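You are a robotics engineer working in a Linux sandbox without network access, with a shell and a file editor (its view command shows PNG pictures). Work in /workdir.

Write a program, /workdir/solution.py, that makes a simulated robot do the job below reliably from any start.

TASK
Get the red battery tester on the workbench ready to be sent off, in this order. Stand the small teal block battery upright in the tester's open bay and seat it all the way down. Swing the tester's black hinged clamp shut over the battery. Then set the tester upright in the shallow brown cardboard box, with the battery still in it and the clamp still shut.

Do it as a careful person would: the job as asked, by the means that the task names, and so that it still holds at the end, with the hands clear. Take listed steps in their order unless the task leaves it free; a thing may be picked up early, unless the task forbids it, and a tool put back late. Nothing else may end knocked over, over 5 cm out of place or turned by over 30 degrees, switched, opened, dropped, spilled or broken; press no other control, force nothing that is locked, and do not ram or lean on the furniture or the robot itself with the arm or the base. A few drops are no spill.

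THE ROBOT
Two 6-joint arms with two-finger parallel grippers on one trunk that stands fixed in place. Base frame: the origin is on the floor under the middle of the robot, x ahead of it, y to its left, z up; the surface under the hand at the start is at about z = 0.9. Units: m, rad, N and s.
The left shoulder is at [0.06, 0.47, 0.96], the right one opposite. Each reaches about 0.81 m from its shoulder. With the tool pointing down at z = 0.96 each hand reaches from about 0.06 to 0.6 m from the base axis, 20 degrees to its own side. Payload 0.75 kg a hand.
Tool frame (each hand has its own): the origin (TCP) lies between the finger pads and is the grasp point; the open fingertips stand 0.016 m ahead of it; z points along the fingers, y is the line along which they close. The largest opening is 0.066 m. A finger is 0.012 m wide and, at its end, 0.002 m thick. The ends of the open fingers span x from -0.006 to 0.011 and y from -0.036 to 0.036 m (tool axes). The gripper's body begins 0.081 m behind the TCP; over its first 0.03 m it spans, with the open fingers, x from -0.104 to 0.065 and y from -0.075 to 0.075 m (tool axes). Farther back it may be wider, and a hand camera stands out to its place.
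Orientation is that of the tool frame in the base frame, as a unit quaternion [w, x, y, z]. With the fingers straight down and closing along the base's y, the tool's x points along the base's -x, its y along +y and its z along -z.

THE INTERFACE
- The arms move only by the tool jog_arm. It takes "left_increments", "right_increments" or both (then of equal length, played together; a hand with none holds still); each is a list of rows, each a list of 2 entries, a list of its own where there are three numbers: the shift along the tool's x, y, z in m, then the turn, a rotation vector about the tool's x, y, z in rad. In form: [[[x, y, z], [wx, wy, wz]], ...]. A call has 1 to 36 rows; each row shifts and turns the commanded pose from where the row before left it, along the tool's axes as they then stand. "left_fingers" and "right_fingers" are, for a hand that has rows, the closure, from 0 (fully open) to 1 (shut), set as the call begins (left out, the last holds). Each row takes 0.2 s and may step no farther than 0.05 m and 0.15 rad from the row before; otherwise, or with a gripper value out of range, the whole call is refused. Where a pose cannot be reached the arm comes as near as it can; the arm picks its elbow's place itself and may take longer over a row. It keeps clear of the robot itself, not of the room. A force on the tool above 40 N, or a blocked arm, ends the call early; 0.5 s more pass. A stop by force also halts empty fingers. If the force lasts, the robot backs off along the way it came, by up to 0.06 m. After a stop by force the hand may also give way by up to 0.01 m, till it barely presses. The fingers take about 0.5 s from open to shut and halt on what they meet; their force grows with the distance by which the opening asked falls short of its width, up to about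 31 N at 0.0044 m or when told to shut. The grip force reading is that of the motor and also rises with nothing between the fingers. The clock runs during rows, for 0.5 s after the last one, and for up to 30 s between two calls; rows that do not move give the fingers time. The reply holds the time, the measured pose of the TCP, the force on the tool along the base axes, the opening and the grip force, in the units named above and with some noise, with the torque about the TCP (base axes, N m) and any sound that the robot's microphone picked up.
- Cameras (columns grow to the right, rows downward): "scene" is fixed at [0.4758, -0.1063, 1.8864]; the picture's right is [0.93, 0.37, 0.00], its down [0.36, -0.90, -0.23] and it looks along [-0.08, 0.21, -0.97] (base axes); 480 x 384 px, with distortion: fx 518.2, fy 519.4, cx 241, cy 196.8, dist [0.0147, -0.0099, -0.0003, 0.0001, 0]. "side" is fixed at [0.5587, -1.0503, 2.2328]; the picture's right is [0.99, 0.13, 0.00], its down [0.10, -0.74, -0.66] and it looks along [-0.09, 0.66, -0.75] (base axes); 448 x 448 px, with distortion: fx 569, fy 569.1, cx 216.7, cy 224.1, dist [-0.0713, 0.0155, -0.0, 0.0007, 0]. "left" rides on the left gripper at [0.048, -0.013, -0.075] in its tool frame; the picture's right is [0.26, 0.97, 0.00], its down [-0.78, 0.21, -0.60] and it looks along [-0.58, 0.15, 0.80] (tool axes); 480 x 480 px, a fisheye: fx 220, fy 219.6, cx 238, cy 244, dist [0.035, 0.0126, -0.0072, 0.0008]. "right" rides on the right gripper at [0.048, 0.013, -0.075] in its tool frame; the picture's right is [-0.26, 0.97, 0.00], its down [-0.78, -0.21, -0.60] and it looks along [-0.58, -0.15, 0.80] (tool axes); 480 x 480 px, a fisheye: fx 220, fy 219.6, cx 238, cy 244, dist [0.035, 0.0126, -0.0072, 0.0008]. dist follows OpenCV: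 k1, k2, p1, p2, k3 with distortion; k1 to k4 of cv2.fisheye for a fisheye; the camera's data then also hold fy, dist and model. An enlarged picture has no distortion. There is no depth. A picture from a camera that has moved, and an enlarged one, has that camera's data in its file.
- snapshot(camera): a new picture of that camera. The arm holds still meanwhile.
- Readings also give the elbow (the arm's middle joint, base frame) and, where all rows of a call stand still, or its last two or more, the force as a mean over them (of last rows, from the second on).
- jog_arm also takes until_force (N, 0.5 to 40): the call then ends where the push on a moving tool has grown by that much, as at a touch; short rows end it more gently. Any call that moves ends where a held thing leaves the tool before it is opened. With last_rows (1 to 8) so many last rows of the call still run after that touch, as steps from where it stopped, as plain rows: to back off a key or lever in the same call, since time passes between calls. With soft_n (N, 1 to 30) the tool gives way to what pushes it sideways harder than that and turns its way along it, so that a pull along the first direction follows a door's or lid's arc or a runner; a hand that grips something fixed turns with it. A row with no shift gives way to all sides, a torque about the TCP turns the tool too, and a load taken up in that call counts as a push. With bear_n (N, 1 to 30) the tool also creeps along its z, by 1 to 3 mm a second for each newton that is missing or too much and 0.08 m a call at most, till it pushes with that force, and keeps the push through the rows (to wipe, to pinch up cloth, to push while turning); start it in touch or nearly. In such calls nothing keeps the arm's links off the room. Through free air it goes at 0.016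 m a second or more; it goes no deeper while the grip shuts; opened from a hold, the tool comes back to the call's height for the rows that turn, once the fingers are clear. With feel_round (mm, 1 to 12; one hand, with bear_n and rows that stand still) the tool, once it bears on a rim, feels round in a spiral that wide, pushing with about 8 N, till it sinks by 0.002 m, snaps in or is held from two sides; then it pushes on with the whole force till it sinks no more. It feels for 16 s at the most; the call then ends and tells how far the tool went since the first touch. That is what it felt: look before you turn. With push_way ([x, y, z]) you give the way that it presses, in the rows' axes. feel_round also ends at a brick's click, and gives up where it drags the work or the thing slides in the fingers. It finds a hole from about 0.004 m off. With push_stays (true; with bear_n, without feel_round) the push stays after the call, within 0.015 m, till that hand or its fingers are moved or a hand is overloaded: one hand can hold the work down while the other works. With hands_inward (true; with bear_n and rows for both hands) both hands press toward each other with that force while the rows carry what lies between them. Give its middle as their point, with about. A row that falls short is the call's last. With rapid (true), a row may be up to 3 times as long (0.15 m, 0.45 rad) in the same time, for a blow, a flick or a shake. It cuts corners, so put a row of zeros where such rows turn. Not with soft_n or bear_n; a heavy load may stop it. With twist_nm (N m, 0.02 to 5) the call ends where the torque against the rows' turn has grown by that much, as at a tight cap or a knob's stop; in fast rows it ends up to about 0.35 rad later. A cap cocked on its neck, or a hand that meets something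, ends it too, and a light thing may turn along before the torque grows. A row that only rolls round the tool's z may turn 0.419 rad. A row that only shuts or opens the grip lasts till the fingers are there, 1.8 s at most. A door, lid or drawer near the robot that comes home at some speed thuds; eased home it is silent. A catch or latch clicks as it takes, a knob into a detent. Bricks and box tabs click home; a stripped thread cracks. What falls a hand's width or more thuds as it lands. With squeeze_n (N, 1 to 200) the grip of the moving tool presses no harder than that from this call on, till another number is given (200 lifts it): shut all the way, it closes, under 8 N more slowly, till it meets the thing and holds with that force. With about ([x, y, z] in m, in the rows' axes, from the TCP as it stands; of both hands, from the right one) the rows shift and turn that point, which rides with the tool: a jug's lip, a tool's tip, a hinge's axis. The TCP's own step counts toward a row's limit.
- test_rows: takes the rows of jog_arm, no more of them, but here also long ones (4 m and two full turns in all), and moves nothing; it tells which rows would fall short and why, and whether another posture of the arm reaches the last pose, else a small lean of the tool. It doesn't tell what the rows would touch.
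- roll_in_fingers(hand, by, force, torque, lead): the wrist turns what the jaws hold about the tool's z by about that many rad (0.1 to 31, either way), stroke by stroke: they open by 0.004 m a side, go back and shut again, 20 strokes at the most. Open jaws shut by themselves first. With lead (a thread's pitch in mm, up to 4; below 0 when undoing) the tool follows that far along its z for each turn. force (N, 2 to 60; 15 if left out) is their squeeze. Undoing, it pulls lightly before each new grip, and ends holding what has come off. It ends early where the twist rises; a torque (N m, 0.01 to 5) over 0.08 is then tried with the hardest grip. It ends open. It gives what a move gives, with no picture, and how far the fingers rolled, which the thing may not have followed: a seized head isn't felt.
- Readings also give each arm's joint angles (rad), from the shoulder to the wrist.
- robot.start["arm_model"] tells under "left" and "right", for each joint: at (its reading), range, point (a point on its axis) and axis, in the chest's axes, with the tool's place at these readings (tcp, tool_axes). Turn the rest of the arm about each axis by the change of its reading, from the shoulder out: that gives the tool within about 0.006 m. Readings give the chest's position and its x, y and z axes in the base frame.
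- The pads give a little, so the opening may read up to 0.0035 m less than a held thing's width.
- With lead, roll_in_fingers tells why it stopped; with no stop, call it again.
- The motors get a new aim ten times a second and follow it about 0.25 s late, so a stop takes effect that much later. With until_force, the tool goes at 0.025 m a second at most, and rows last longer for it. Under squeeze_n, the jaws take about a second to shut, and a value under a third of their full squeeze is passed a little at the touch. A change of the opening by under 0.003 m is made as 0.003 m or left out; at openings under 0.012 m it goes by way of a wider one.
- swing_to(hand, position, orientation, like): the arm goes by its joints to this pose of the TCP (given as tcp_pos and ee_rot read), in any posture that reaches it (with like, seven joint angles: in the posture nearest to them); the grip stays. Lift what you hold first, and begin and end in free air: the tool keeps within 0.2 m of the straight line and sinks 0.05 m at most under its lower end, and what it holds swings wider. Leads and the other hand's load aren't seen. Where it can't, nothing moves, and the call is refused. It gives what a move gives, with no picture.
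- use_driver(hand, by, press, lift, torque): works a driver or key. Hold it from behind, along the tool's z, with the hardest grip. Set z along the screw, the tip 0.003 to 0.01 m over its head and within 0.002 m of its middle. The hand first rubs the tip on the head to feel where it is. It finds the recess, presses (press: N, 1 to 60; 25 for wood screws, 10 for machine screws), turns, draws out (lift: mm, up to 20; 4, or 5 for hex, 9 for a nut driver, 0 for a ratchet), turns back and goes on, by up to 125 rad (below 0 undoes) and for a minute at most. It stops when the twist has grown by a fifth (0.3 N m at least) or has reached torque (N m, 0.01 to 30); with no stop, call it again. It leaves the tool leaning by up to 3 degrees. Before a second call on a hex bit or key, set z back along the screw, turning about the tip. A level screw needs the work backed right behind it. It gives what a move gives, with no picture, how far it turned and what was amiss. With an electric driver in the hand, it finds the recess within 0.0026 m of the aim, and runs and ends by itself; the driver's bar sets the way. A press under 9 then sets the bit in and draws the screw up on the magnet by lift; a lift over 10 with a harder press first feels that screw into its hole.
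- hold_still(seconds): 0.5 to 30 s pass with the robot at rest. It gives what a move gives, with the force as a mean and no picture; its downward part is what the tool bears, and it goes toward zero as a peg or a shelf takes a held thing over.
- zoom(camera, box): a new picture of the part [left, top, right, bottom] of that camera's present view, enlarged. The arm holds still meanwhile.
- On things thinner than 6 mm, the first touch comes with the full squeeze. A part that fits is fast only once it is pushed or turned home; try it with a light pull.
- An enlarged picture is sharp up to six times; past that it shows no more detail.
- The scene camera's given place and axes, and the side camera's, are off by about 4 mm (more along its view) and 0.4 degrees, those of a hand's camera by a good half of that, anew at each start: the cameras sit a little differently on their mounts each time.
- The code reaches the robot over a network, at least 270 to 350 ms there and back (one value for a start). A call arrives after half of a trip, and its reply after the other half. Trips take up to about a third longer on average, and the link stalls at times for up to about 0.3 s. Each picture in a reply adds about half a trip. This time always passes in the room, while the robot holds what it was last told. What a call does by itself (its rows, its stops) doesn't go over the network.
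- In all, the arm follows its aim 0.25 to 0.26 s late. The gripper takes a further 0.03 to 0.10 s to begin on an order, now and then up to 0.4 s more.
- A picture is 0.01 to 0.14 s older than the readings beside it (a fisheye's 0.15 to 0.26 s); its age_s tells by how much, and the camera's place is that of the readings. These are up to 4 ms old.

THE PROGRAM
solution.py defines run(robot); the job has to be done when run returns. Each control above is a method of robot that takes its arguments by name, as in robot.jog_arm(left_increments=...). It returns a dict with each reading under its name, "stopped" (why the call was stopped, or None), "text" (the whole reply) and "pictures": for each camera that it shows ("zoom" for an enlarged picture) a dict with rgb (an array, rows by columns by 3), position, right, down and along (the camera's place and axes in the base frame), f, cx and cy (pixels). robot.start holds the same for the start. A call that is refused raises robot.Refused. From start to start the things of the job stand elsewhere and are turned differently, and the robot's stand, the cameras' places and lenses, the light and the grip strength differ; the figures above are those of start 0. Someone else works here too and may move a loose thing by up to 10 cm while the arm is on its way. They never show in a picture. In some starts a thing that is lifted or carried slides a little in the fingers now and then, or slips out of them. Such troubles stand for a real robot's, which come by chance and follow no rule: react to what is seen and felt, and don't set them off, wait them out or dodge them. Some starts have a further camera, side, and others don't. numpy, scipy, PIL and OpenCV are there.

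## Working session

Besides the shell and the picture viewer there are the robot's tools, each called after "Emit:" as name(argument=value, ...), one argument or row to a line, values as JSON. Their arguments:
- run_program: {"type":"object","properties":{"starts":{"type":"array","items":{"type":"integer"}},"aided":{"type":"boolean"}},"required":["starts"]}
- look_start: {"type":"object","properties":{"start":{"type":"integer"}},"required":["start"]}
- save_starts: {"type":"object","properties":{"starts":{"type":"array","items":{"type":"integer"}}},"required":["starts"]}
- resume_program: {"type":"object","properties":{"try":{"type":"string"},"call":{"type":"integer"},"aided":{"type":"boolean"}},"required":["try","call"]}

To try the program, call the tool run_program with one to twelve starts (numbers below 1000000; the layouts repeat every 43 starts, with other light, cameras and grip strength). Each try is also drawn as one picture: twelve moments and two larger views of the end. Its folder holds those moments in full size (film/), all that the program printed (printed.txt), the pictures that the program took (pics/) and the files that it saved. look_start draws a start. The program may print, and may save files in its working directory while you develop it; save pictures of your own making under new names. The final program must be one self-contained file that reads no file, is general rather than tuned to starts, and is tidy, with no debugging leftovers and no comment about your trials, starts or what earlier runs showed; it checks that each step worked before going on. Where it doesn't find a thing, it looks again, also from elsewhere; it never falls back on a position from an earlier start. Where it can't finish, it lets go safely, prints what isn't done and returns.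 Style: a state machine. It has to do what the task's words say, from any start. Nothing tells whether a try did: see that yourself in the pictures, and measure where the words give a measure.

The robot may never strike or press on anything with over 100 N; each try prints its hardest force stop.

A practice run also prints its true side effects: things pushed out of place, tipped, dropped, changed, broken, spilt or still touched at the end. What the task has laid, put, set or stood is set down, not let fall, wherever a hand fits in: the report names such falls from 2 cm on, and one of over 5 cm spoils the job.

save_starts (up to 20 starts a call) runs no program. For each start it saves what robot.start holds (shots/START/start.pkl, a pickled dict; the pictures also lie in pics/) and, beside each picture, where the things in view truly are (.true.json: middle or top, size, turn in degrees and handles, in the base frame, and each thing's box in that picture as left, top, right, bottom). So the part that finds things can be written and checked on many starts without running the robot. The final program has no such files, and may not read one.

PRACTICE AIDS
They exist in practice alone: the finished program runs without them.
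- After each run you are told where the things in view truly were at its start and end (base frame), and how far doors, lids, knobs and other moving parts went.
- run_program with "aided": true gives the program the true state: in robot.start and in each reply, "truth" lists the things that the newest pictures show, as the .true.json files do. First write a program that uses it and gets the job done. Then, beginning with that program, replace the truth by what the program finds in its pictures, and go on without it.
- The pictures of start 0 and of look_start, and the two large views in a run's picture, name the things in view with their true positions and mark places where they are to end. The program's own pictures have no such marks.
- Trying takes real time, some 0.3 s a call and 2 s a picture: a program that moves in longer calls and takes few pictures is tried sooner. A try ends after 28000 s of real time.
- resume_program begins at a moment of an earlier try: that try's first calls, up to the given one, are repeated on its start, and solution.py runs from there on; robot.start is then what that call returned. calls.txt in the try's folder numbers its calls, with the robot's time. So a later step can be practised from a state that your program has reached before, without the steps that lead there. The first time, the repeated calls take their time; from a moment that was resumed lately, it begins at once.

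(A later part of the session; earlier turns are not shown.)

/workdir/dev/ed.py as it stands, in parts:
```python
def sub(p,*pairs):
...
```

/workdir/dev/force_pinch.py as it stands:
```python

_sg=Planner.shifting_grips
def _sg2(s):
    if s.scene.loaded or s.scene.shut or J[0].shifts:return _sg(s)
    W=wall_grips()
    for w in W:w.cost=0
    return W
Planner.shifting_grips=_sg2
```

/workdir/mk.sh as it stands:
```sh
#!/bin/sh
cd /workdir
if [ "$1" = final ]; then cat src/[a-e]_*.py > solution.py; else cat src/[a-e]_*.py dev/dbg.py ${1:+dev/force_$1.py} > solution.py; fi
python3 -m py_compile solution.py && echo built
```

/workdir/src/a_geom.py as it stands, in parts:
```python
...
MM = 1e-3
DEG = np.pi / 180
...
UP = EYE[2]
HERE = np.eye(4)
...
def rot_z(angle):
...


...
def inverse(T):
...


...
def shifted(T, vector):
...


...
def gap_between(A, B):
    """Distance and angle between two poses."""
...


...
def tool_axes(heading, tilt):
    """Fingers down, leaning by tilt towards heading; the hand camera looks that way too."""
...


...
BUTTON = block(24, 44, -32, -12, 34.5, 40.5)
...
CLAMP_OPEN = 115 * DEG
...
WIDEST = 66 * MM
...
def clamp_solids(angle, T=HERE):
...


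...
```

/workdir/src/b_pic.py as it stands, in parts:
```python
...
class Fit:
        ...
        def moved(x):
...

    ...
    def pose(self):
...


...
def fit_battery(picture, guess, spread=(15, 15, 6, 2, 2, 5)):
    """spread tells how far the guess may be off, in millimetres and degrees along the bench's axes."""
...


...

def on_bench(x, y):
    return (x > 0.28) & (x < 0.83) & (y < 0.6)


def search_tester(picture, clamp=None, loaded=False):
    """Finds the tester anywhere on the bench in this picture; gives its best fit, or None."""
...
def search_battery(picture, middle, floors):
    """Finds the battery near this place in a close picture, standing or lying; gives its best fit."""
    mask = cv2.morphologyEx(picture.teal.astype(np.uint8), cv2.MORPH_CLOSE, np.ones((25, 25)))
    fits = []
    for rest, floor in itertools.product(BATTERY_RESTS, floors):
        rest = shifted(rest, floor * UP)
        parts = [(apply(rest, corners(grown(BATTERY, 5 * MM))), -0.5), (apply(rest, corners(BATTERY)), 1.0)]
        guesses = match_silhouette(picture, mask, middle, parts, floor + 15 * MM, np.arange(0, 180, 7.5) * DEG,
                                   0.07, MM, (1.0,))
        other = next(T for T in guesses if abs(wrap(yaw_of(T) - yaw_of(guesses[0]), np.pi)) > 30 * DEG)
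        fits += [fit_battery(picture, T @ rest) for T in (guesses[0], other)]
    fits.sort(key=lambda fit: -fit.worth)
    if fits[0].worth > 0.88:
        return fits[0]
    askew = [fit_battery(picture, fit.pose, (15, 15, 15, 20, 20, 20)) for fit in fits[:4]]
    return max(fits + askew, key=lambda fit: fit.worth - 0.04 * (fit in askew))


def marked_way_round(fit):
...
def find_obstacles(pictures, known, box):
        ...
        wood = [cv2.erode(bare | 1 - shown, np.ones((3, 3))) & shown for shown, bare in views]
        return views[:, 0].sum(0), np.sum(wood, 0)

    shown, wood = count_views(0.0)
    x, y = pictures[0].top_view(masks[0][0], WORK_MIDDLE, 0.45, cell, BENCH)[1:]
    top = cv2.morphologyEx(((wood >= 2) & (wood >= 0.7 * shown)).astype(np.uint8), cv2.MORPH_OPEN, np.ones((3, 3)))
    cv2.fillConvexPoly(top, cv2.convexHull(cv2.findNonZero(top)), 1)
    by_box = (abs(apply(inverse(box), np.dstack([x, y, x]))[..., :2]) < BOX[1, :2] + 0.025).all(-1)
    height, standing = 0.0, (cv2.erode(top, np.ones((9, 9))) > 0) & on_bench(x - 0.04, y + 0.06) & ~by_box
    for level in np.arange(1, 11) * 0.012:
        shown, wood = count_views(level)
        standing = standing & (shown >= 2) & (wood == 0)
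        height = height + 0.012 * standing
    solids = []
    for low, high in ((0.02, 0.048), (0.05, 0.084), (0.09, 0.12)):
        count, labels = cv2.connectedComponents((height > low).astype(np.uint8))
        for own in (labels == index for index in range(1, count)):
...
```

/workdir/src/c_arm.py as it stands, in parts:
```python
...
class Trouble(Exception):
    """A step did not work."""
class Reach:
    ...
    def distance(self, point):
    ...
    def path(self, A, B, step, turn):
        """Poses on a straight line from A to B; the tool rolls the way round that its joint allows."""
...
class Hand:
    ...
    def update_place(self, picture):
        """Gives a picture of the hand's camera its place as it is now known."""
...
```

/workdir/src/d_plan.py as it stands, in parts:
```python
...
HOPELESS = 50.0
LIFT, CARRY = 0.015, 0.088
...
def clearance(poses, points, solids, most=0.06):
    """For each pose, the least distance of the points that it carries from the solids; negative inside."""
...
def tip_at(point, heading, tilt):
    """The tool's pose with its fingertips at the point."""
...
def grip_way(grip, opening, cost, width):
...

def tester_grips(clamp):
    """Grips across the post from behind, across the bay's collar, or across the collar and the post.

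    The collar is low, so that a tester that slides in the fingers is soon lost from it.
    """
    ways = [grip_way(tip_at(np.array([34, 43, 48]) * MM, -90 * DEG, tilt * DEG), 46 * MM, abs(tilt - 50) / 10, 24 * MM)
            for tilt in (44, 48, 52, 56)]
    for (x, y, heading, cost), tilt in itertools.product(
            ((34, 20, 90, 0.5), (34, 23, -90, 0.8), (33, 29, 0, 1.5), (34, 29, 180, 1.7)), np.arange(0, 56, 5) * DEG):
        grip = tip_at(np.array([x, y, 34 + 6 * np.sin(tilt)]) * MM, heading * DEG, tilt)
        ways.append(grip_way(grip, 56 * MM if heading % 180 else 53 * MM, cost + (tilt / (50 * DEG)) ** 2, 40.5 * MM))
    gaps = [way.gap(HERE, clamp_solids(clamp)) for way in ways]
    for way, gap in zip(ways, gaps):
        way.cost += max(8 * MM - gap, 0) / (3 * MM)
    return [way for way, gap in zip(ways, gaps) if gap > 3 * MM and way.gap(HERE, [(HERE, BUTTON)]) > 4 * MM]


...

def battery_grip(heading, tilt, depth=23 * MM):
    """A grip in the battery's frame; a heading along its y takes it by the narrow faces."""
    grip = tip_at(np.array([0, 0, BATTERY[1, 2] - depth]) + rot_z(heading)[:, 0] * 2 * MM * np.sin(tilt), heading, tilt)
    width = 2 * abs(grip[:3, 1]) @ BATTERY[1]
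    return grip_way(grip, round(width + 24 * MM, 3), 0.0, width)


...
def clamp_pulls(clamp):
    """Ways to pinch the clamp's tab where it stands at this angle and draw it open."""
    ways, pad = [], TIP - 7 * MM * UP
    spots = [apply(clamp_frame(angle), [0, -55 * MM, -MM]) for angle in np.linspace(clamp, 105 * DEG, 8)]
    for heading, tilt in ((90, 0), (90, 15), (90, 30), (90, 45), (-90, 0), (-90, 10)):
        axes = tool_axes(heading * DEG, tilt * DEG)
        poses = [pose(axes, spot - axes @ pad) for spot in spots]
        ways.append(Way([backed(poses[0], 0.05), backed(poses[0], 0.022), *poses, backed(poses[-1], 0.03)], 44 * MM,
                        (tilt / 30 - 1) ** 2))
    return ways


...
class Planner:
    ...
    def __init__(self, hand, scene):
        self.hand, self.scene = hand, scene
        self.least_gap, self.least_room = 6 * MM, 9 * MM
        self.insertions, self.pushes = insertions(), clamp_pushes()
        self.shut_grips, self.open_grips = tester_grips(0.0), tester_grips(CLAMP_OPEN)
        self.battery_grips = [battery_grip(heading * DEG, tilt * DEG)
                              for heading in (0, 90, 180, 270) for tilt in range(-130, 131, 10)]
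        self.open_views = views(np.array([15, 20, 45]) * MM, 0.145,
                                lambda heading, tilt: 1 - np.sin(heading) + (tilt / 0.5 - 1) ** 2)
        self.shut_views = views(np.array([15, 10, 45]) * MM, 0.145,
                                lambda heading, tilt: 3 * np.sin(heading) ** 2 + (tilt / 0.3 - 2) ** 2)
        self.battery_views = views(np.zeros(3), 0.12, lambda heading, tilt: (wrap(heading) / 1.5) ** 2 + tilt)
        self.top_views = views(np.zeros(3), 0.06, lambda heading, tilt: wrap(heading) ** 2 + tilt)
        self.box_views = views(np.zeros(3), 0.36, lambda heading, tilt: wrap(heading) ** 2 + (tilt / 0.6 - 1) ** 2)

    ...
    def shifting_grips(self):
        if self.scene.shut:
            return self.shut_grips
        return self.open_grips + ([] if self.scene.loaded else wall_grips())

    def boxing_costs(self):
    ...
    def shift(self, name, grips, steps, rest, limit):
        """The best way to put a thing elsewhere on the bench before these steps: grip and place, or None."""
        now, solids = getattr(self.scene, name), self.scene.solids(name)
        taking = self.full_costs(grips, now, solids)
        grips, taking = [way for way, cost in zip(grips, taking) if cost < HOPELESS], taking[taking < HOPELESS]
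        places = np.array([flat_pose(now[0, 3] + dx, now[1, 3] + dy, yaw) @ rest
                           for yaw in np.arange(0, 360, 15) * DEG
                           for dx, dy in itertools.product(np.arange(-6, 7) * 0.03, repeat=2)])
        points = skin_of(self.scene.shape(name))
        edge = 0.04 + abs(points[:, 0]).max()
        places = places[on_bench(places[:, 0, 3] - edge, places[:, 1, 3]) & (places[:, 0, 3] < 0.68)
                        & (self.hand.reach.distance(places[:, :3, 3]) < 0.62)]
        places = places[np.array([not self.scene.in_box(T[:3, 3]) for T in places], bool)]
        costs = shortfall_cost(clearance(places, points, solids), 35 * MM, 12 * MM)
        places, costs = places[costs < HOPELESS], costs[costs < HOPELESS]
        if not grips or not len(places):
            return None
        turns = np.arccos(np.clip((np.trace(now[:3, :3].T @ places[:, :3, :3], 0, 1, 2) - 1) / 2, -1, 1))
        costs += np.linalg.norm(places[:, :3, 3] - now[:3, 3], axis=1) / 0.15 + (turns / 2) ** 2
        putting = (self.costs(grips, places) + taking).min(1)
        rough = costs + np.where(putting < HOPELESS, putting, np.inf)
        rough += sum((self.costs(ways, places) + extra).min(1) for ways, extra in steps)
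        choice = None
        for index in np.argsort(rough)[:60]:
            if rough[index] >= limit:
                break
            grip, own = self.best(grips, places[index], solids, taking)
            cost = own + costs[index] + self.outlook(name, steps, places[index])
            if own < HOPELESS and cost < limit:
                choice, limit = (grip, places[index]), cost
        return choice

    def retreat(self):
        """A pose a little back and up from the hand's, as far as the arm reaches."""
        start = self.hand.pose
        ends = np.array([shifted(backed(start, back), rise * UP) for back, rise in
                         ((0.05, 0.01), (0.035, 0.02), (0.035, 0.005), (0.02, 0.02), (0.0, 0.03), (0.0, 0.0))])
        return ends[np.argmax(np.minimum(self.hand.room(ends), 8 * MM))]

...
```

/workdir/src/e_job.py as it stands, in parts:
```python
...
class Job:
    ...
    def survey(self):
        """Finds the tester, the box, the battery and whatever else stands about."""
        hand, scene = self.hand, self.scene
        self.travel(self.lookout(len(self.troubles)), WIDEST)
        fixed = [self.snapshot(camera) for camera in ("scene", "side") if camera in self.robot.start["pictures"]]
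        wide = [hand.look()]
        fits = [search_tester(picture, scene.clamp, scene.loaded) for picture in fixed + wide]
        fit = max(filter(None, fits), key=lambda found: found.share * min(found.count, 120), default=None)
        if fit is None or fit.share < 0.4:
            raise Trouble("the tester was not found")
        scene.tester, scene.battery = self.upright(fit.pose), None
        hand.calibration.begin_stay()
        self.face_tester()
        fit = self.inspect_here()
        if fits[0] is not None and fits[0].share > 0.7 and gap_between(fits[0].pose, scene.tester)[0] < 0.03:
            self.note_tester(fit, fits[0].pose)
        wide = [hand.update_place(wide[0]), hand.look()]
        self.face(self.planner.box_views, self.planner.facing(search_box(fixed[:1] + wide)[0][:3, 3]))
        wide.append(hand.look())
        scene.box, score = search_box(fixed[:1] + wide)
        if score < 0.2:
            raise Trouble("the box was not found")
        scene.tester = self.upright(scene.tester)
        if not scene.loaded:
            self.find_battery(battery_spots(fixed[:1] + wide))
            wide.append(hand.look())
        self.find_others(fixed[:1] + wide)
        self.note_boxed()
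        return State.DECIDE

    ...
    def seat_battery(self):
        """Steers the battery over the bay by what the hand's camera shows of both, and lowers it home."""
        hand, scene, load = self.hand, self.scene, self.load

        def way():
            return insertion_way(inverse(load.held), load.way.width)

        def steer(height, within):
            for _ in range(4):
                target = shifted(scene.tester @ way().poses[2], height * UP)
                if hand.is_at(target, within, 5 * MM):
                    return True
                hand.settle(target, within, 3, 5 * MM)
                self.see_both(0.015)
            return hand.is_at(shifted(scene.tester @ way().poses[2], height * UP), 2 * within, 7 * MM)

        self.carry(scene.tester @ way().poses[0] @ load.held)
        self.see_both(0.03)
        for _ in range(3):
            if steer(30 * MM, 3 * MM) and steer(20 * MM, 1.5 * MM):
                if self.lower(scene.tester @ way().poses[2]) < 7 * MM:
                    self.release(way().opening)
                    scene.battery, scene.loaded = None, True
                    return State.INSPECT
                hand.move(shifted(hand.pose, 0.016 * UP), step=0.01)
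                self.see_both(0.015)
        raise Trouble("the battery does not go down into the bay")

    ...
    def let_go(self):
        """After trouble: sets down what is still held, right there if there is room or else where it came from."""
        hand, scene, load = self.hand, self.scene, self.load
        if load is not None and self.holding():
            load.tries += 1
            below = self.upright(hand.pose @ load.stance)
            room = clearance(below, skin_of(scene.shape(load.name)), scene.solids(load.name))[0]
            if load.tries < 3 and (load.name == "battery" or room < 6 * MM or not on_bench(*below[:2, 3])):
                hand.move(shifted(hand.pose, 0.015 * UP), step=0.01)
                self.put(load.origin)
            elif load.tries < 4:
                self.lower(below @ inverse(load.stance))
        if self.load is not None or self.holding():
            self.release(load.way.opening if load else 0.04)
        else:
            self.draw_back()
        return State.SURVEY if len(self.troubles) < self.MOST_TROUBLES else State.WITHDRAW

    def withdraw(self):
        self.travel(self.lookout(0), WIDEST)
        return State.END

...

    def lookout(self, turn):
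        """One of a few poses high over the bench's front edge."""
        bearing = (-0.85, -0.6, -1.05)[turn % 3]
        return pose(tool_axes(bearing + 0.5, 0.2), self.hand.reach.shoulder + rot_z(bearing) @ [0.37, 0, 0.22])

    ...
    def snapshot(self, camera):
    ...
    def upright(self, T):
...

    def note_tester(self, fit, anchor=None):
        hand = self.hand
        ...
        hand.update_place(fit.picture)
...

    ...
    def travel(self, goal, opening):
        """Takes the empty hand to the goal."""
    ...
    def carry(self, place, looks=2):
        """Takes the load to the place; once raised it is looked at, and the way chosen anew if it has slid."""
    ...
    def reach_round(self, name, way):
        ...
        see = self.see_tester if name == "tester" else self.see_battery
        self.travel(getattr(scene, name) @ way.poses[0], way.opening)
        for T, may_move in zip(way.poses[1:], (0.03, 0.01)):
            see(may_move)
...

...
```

```bash
cd /workdir/dev; cat > /tmp/e.py <<'E'
from ed import sub
sub('b_pic.py',('''    fits.sort(key=lambda fit: -fit.worth)
    if fits[0].worth > 0.88:
''','''    fits.sort(key=lambda fit: -fit.worth)
    if fits[0].worth < 0.92:
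        T = fits[0].pose
        fits += [fit_battery(picture, pose(rot_z(turn * DEG) @ T[:3, :3], T[:3, 3])) for turn in (-26, -13, 13, 26)]
        fits.sort(key=lambda fit: -fit.worth)
    if fits[0].worth > 0.88:
'''),
('''def on_bench(x, y):
    return (x > 0.28) & (x < 0.83) & (y < 0.6)
''','''def on_bench(x, y, margin=0.0):
    return (x > 0.28 + margin) & (x < 0.83 - margin) & (y < 0.6 - margin)
'''),
('on_bench(x - 0.04, y + 0.06)','on_bench(x, y, 0.03)'))
sub('d_plan.py',
(('def tester_grips(clamp):','def battery_grip('),'''def clear_of_clamp(ways, clamp):
    """The ways that keep off the clamp at this angle and off the button; those that come close cost more."""
    kept = []
    for way in ways:
        gap = way.gap(HERE, clamp_solids(clamp))
        if gap > 3 * MM and way.gap(HERE, [(HERE, BUTTON)]) > 4 * MM:
            way.cost += max(8 * MM - gap, 0) / (3 * MM)
            kept.append(way)
    return kept


def tester_grips(clamp):
    """Grips across the post from behind, across the bay's collar, or across the collar and the post.

    The collar is low, so that a tester that slides in the fingers is soon lost from it.
    """
    ways = [grip_way(tip_at(np.array([34, 43, 48]) * MM, -90 * DEG, tilt * DEG), 46 * MM, abs(tilt - 50) / 10, 24 * MM)
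            for tilt in (44, 48, 52, 56)]
    for (x, y, heading, cost), tilt in itertools.product(
            ((34, 20, 90, 0.5), (34, 23, -90, 0.8), (33, 29, 0, 1.5), (34, 29, 180, 1.7)), np.arange(0, 56, 5) * DEG):
        grip = tip_at(np.array([x, y, 34 + 6 * np.sin(tilt)]) * MM, heading * DEG, tilt)
        ways.append(grip_way(grip, 56 * MM if heading % 180 else 53 * MM, cost + (tilt / (50 * DEG)) ** 2, 40.5 * MM))
    return clear_of_clamp(ways, clamp)


def wall_grips(clamp):
    """Grips on a wall of the empty bay, for a tester that stands too close to something for any other."""
    front = [(34 + way * (tilt - 19) / 3, 11, 90 - 90 * way, tilt) for way in (1, -1) for tilt in range(25, 46, 5)]
    sides = [(x, 25 + tilt / 6, 90, tilt) for x in (16, 52) for tilt in range(10, 26, 5)]
    return clear_of_clamp([grip_way(tip_at(np.array([x, y, 35 + 6 * np.sin(tilt * DEG)]) * MM, heading * DEG, tilt * DEG),
                                    20 * MM, 8.0, 4.2 * MM) for x, y, heading, tilt in front + sides], clamp)


'''),
('np.linspace(clamp, 105 * DEG, 8)','np.linspace(clamp, CLAMP_OPEN, 8)'),
('self.shut_grips, self.open_grips = tester_grips(0.0), tester_grips(CLAMP_OPEN)','self.shut_grips = tester_grips(0.0)'),
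('''        if self.scene.shut:
            return self.shut_grips
        return self.open_grips + ([] if self.scene.loaded else wall_grips())
''','''        return tester_grips(self.scene.clamp) + ([] if self.scene.loaded else wall_grips(self.scene.clamp))
'''),
('''        edge = 0.04 + abs(points[:, 0]).max()
        places = places[on_bench(places[:, 0, 3] - edge, places[:, 1, 3]) & (places[:, 0, 3] < 0.68)
                        & (self.hand.reach.distance(places[:, :3, 3]) < 0.62)]
''','''        places = places[on_bench(*places[:, :2, 3].T, 0.11) & (self.hand.reach.distance(places[:, :3, 3]) < 0.62)]
'''),
('''            if own < HOPELESS and cost < limit:
''','''            if cost < limit and name == "tester":
                cost += 4 * self.is_blocked(grip, now, places[index], points, solids)
            if own < HOPELESS and cost < limit:
'''),
('''    def retreat(self):''','''    def is_blocked(self, grip, start, end, points, solids):
        """Whether a thing with these points would have to be lifted over something between two places."""
        tool = self.hand.reach.path(*(shifted(T @ grip.poses[-1], LIFT * UP) for T in (start, end)), 0.02, 0.25)
        return clearance(np.array(tool) @ inverse(grip.poses[-1]), points, solids).min() < 10 * MM

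    def retreat(self):'''))
sub('e_job.py',
('''        self.travel(self.lookout(len(self.troubles)), WIDEST)
        fixed = [self.snapshot(camera) for camera in ("scene", "side") if camera in self.robot.start["pictures"]]
        wide = [hand.look()]
        fits = [search_tester(picture, scene.clamp, scene.loaded) for picture in fixed + wide]
''','''        wide = []
        for turn in (1.3, 0.5):
            self.travel(self.lookout(len(self.troubles), turn), WIDEST)
            wide.append(hand.look())
        fixed = [self.snapshot(camera) for camera in ("scene", "side") if camera in self.robot.start["pictures"]]
        fits = [search_tester(picture, scene.clamp, scene.loaded) for picture in fixed + wide]
'''),
('wide = [hand.update_place(wide[0]), hand.look()]','wide = [*map(hand.update_place, wide), hand.look()]'),
('''    def lookout(self, turn):
        """One of a few poses high over the bench's front edge."""
        bearing = (-0.85, -0.6, -1.05)[turn % 3]
        return pose(tool_axes(bearing + 0.5, 0.2),''','''    def lookout(self, number=0, turn=0.5):
        """One of a few poses high over the bench's front edge, with the camera turned so far to the left."""
        bearing = (-0.85, -0.6, -1.05)[number % 3]
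        return pose(tool_axes(bearing + turn, 0.2),'''),
('self.lookout(0), WIDEST','self.lookout(), WIDEST'),
('''        self.carry(scene.tester @ way().poses[0] @ load.held)
''','''        self.glance_at_tester()
        self.carry(scene.tester @ way().poses[0] @ load.held)
'''),
('''        self.travel(getattr(scene, name) @ way.poses[0], way.opening)
''','''        self.glance_at_tester()
        self.travel(getattr(scene, name) @ way.poses[0], way.opening)
'''),
('''    def note_tester(self, fit''','''    def glance_at_tester(self):
        """Checks from afar, before the hand sets out, that the tester has not been moved."""
        scene = self.scene
        for look in (functools.partial(self.snapshot, "scene"), self.hand.look):
            fit = search_tester(look(), scene.clamp, scene.loaded)
            if fit is not None and fit.share > 0.6 and fit.count > 80:
                if gap_between(self.upright(fit.pose), scene.tester)[0] > 0.035:
                    raise Trouble("the tester has been moved")
                return

    def note_tester(self, fit'''),
('not on_bench(*below[:2, 3])','not on_bench(*below[:2, 3], 0.08)'))
E
python3 - < /tmp/e.py; sed -i 's/W=wall_grips()/W=wall_grips(s.scene.clamp)/' force_pinch.py; cat p1.py; cat p4.py; cat sum.py
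```

```text
from common import *
class FakeRobot:
    def __init__(s,st): s.start=st
def setup(s):
    st,T=shot(s);H=Hand(FakeRobot(st));S=Scene();S.tester=tpose(T['battery tester']);S.battery=tpose(T['block battery']);S.box=tpose(T['ornament box_top'])
    b=T.get('pool water tester read button');px,py=(b['centre'][0]+.063,b['centre'][1]) if b else (.6,.4)
    S.others=[(flat_pose(px,py,0),block(-94,94,-54,54,0,54)),(flat_pose(px,py,0),block(0,80,-35,35,0,88)),(flat_pose(px+.08,py-.12,0),block(-18,18,-18,18,0,66))]
    return H,S
def nm(w):
    if w is None:return '--'
    T=w.poses[-1];return f"h{np.arctan2(-T[0,1],T[1,1])/DEG:.0f}t{np.arctan2(-T[2,0],-T[2,2])/DEG:.0f}"+'P'*int(w.width==24*MM)
def pl(T):return f"({T[0,3]:.2f},{T[1,3]:.2f},{yaw_of(T)/DEG:.0f})"
if __name__=='__main__':
  P=None
  for s in (map(int,sys.argv[1:]) if sys.argv[1:] else range(43)):
    H,S=setup(s);t0=time.time()
    if P is None:
        P=Planner(H,S)
        for k in('pushes','shut_grips','open_grips'):print(k,' '.join(nm(w) for w in getattr(P,k)))
    P.hand,P.scene=H,S;o=f"{s} {pl(S.tester)}"
    for k in range(3):
        steps=P.tester_steps();c=P.outlook('tester',steps,S.tester)
        sh=P.shift('tester',P.open_grips,steps,HERE,c-3) if c>6 else None
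        if sh is None:break
        S.tester=sh[1];o+=f" {c:.0f} SHIFT {nm(sh[0])} {pl(sh[1])}"
    for k in range(2):
        steps=P.battery_steps();c=P.outlook('battery',steps,S.battery)
        sh=P.shift('battery',P.battery_grips,steps,HERE,c-3) if c>6 else None
        if sh is None:break
        S.battery=sh[1];o+=f" {c:.0f} BAT {nm(sh[0])}"
    i,ci=P.best(P.insertions,S.tester,S.solids('tester','battery'),P.taking_costs())
    p,cp=P.best(P.pushes,S.tester,S.solids('tester','battery'))
    S.loaded=True;S.clamp=0.0
    for k in range(3):
        steps=P.tester_steps();c=P.outlook('tester',steps,S.tester)
        sh=P.shift('tester',P.shut_grips,steps,HERE,c-3) if c>6 else None
        if sh is None:break
        S.tester=sh[1];o+=f" | {c:.0f} TURN {nm(sh[0])} {pl(sh[1])}"
    l,cl=P.best(P.shut_grips,S.tester,S.solids('tester','battery'),P.boxing_costs())
    print(o,f"ins {nm(i)} {ci:.1f} push {nm(p)} {cp:.1f} lift {nm(l)} {cl:.1f} {time.time()-t0:.0f}s")
from p1 import *
def setup2(s):
    H,S=setup(s);T=S.others[0][0]
    S.others=[(T,block(-96,96,-54,54,0,62)),(T,block(-85,80,-48,40,0,90)),(T,block(0,80,-45,40,0,120)),(S.others[2][0],block(-20,20,-20,20,0,66))]
    return H,S
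def cases(s,n=14):
    H,S=setup2(s);rng=np.random.default_rng(s);T0=S.tester;out=[];T=S.others[0][0]
    true=[(T,block(-90,90,-50,50,0,45)),(S.others[3][0],block(-14,14,-14,14,0,62)),(S.box,BOX),(S.battery,BATTERY)]
    for k in range(200):
        a=rng.uniform(0,2*np.pi);d=rng.uniform(.05,.1)
        T=flat_pose(T0[0,3]+d*np.cos(a),T0[1,3]+d*np.sin(a),yaw_of(T0)+rng.uniform(-12,12)*DEG)
        if clearance(T,skin(CASE,5*MM),true)[0]>2*MM and T[0,3]>.35:out.append(T)
        if len(out)==n:break
    return H,S,out
if __name__=='__main__':
  P=None;bad=tot=0
  for s in range(43):
    H,S,Ts=cases(s)
    P=P or Planner(H,S);P.hand,P.scene=H,S;o=''
    for T in Ts:
        S.tester=T;tot+=1
        w,c=P.best(P.open_grips,T,S.solids('tester'))
        if c>=HOPELESS:
            bad+=1;r=P.costs(P.open_grips,T)[0].min()
            o+=f" {pl(T)}{'R' if r>=HOPELESS else 'O'}"
    if o:print(s,o)
  print(bad,tot)
import sys,glob,re
for d in sorted(glob.glob(f'/workdir/runs/{sys.argv[1]}_start*')):
    o=[];t=open(d+'/dbg.txt').read()
    for l in t.split('\n'):
        if l.startswith('=='):o.append(l.split()[1].lower().replace('_battery','B').replace('_tester','T'))
        elif l.startswith('!!!'):o.append('<<'+l[4:]+'>>')
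        elif l.startswith((' choose',' take')):o.append(l.split()[-1])
        elif l.startswith(('Traceback',)):o.append('CRASH '+t.strip().split('\n')[-1])
    o=[x for x in o if x not in('decide','clear_right_arm','let_go')]
    print(d.split('/')[-1],' '.join(x for i,x in enumerate(o) if not i or x!=o[i-1])[:int(sys.argv[2]) if sys.argv[2:] else 500])
```

```bash
cd /workdir/dev; sed -i "s/P.open_grips/P.shifting_grips()/g; s/,'shut_grips','open_grips')/,'shut_grips')/" p1.py p4.py; python3 p1.py | cut -c1-170; cd ..; ./mk.sh
```

```text
pushes h-40t15 h-40t30 h-40t45 h-40t60 h-20t15 h-20t30 h-20t45 h-20t60 h-0t15 h-0t30 h-0t45 h-0t60 h20t15 h20t30 h20t45 h20t60 h40t15 h40t30 h40t45 h40t60 h-140t15 h-140t
shut_grips h-90t44P h-90t48P h-90t52P h-90t56P h90t-0 h90t5 h90t10 h90t15 h90t20 h90t25 h90t30 h90t35 h90t40 h90t45 h90t50 h90t55 h-90t-0 h-90t5 h-90t10 h-90t15 h-90t20 h
0 (0.55,0.14,-27) 13 SHIFT h-0t45 (0.46,0.26,30) ins h90t15 2.9 push h-0t45 0.0 lift h-90t48P 0.2 7s
1 (0.60,0.16,36) 14 SHIFT h-90t48P (0.42,0.22,0) ins h90t30 1.8 push h-0t45 0.0 lift h-90t48P 0.5 7s
2 (0.54,0.12,10) 12 SHIFT h-90t48P (0.39,0.15,-30) ins h90t40 3.7 push h-0t45 0.0 lift h-90t48P 0.2 7s
3 (0.53,0.19,-84) | 21 TURN h90t15 (0.47,0.22,-15) ins h90t25 0.0 push h20t45 0.3 lift h-90t48P 0.2 6s
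4 (0.45,0.15,-176) | 21 TURN h90t-0 (0.45,0.15,120) ins h90t30 1.9 push h180t45 0.0 lift h-90t48P 0.2 8s
5 (0.41,0.11,9) ins h-0t30 7.1 push h-0t45 0.0 lift h-90t48P 0.2 5s
6 (0.42,0.13,82) ins h90t15 0.7 push h180t45 0.0 lift h-90t48P 0.2 5s
7 (0.57,0.23,2) 12 SHIFT h-0t50 (0.42,0.20,30) ins h90t15 0.4 push h-0t45 0.0 lift h-90t48P 0.2 7s
8 (0.56,0.13,-91) 8 SHIFT h90t30 (0.53,0.22,150) ins h90t35 2.0 push h180t45 0.0 lift h-90t48P 0.2 7s
9 (0.59,0.10,-122) 105 SHIFT h90t35 (0.41,0.28,165) ins h90t15 2.9 push h180t45 0.0 lift h-90t48P 1.5 8s
10 (0.51,0.16,-107) | 21 TURN h90t15 (0.45,0.19,-30) ins h90t25 0.2 push h40t45 1.3 lift h-90t48P 0.2 6s
11 (0.60,0.18,169) | 21 TURN h90t40 (0.51,0.21,150) ins h90t45 1.4 push h180t45 0.0 lift h-90t48P 0.2 7s
12 (0.64,0.19,143) 13 SHIFT h180t45 (0.49,0.34,135) ins h90t40 2.5 push h180t45 0.0 lift h-90t48P 0.2 7s
13 (0.62,0.14,17) 13 SHIFT h-90t44P (0.51,0.23,105) ins h90t15 1.1 push h180t45 0.0 lift h-90t48P 0.2 7s
14 (0.58,0.23,21) 8 SHIFT h-90t48P (0.52,0.29,105) 8 BAT h90t40 ins h90t15 0.5 push h180t45 0.0 lift h-90t48P 0.2 7s
15 (0.59,0.12,-10) 16 SHIFT h-0t50 (0.41,0.21,0) ins h90t15 0.3 push h-0t45 0.0 lift h-90t48P 0.2 7s
16 (0.46,0.15,55) 12 SHIFT h-0t50 (0.40,0.18,75) ins h90t20 0.1 push h180t45 0.0 lift h-90t48P 0.2 7s
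17 (0.41,0.14,-117) | 21 TURN h90t5 (0.41,0.14,-30) ins h90t25 0.0 push h20t45 0.3 lift h-90t48P 0.2 7s
18 (0.55,0.18,-94) | 21 TURN h90t20 (0.46,0.18,-30) ins h90t25 0.0 push h40t45 1.3 lift h-90t48P 0.2 6s
19 (0.62,0.26,19) 12 SHIFT h-0t50 (0.44,0.23,0) 55 BAT h-0t-30 ins h90t20 0.1 push h-0t45 0.0 lift h-90t48P 0.2 6s
20 (0.50,0.09,133) 20 SHIFT h90t5 (0.47,0.15,135) ins h90t25 0.0 push h180t45 0.0 lift h-90t52P 2.1 7s
21 (0.47,0.15,153) | 21 TURN h90t-0 (0.47,0.15,120) ins h90t25 0.0 push h180t45 0.0 lift h-90t48P 0.2 6s
22 (0.43,0.16,-73) 64 BAT h-0t10 | 21 TURN h90t-0 (0.43,0.16,-30) ins h90t20 0.1 push h-0t45 0.0 lift h-90t48P 0.2 7s
23 (0.39,0.13,166) | 21 TURN h90t-0 (0.39,0.16,120) ins h90t15 1.0 push h180t45 0.0 lift h-90t48P 0.2 7s
24 (0.57,0.21,95) ins h180t30 7.7 push h180t45 0.0 lift h-90t48P 0.2 5s
25 (0.63,0.18,148) 14 SHIFT h180t45 (0.54,0.27,135) 7 BAT h-0t-30 ins h90t15 0.3 push h180t45 0.0 lift h-90t48P 0.2 7s
26 (0.46,0.11,117) ins h90t15 1.0 push h180t45 0.0 lift h-90t52P 2.1 5s
27 (0.46,0.22,175) 8 BAT h-0t-20 | 21 TURN h90t-0 (0.46,0.22,135) ins h90t25 0.0 push h180t45 0.0 lift h-90t48P 0.2 7s
28 (0.61,0.12,-15) 22 SHIFT h-0t50 (0.43,0.24,0) 94 BAT h-0t-10 ins h90t25 0.0 push h-0t45 0.0 lift h-90t48P 0.7 8s
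29 (0.46,0.07,-5) 12 SHIFT h-90t48P (0.40,0.19,0) ins h90t25 2.7 push h-0t45 0.0 lift h-90t48P 3.4 7s
30 (0.42,0.10,84) 78 BAT h-0t20 ins h90t15 3.3 push h180t45 0.0 lift h-90t48P 0.5 6s
31 (0.65,0.20,-151) 11 SHIFT h90t35 (0.56,0.29,150) 60 BAT h-90t30 ins h90t15 1.7 push h180t45 0.0 lift h-90t48P 0.2 7s
32 (0.53,0.16,1) 7 SHIFT h-90t48P (0.44,0.31,30) ins h90t25 0.2 push h-0t45 0.0 lift h-90t48P 0.2 6s
33 (0.59,0.20,1) | 23 TURN h-0t50 (0.59,0.20,45) ins h-0t30 7.1 push h-0t45 0.0 lift h-90t44P 0.8 7s
34 (0.58,0.30,-97) | 21 TURN h90t15 (0.52,0.30,165) ins h90t25 0.0 push h40t45 1.3 lift h-90t48P 0.2 6s
35 (0.42,0.11,-24) 69 SHIFT h-90t48P (0.39,0.17,-15) ins h90t30 0.4 push h-0t45 0.0 lift h-90t52P 2.1 7s
36 (0.40,0.14,-172) | 21 TURN h90t-0 (0.40,0.17,120) ins h90t25 0.0 push h180t45 0.0 lift h-90t48P 0.2 6s
37 (0.56,0.12,-159) | 21 TURN h90t20 (0.53,0.21,150) ins h90t25 0.0 push h140t45 1.4 lift h-90t48P 0.2 6s
38 (0.55,0.10,-144) 12 SHIFT h90t25 (0.49,0.19,150) ins h90t25 2.8 push h180t45 0.0 lift h-90t52P 2.1 7s
39 (0.55,0.11,-50) 15 SHIFT h-0t50 (0.40,0.17,-15) 64 BAT h-0t10 ins h90t20 0.1 push h-0t45 0.0 lift h-90t48P 0.4 8s
40 (0.64,0.23,94) 13 SHIFT h-90t48P (0.52,0.23,120) 9 BAT h90t-30 ins h90t15 0.3 push h180t45 0.0 lift h-90t48P 0.4 6s
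41 (0.43,0.11,-175) 8 BAT h-0t-10 | 22 TURN h90t-0 (0.43,0.17,135) ins h90t20 0.1 push h180t45 0.0 lift h-90t48P 0.2 8s
42 (0.52,0.12,83) 10 SHIFT h-90t48P (0.40,0.09,105) ins h90t20 0.1 push h180t45 0.0 lift h-90t52P 2.0 7s
built
```

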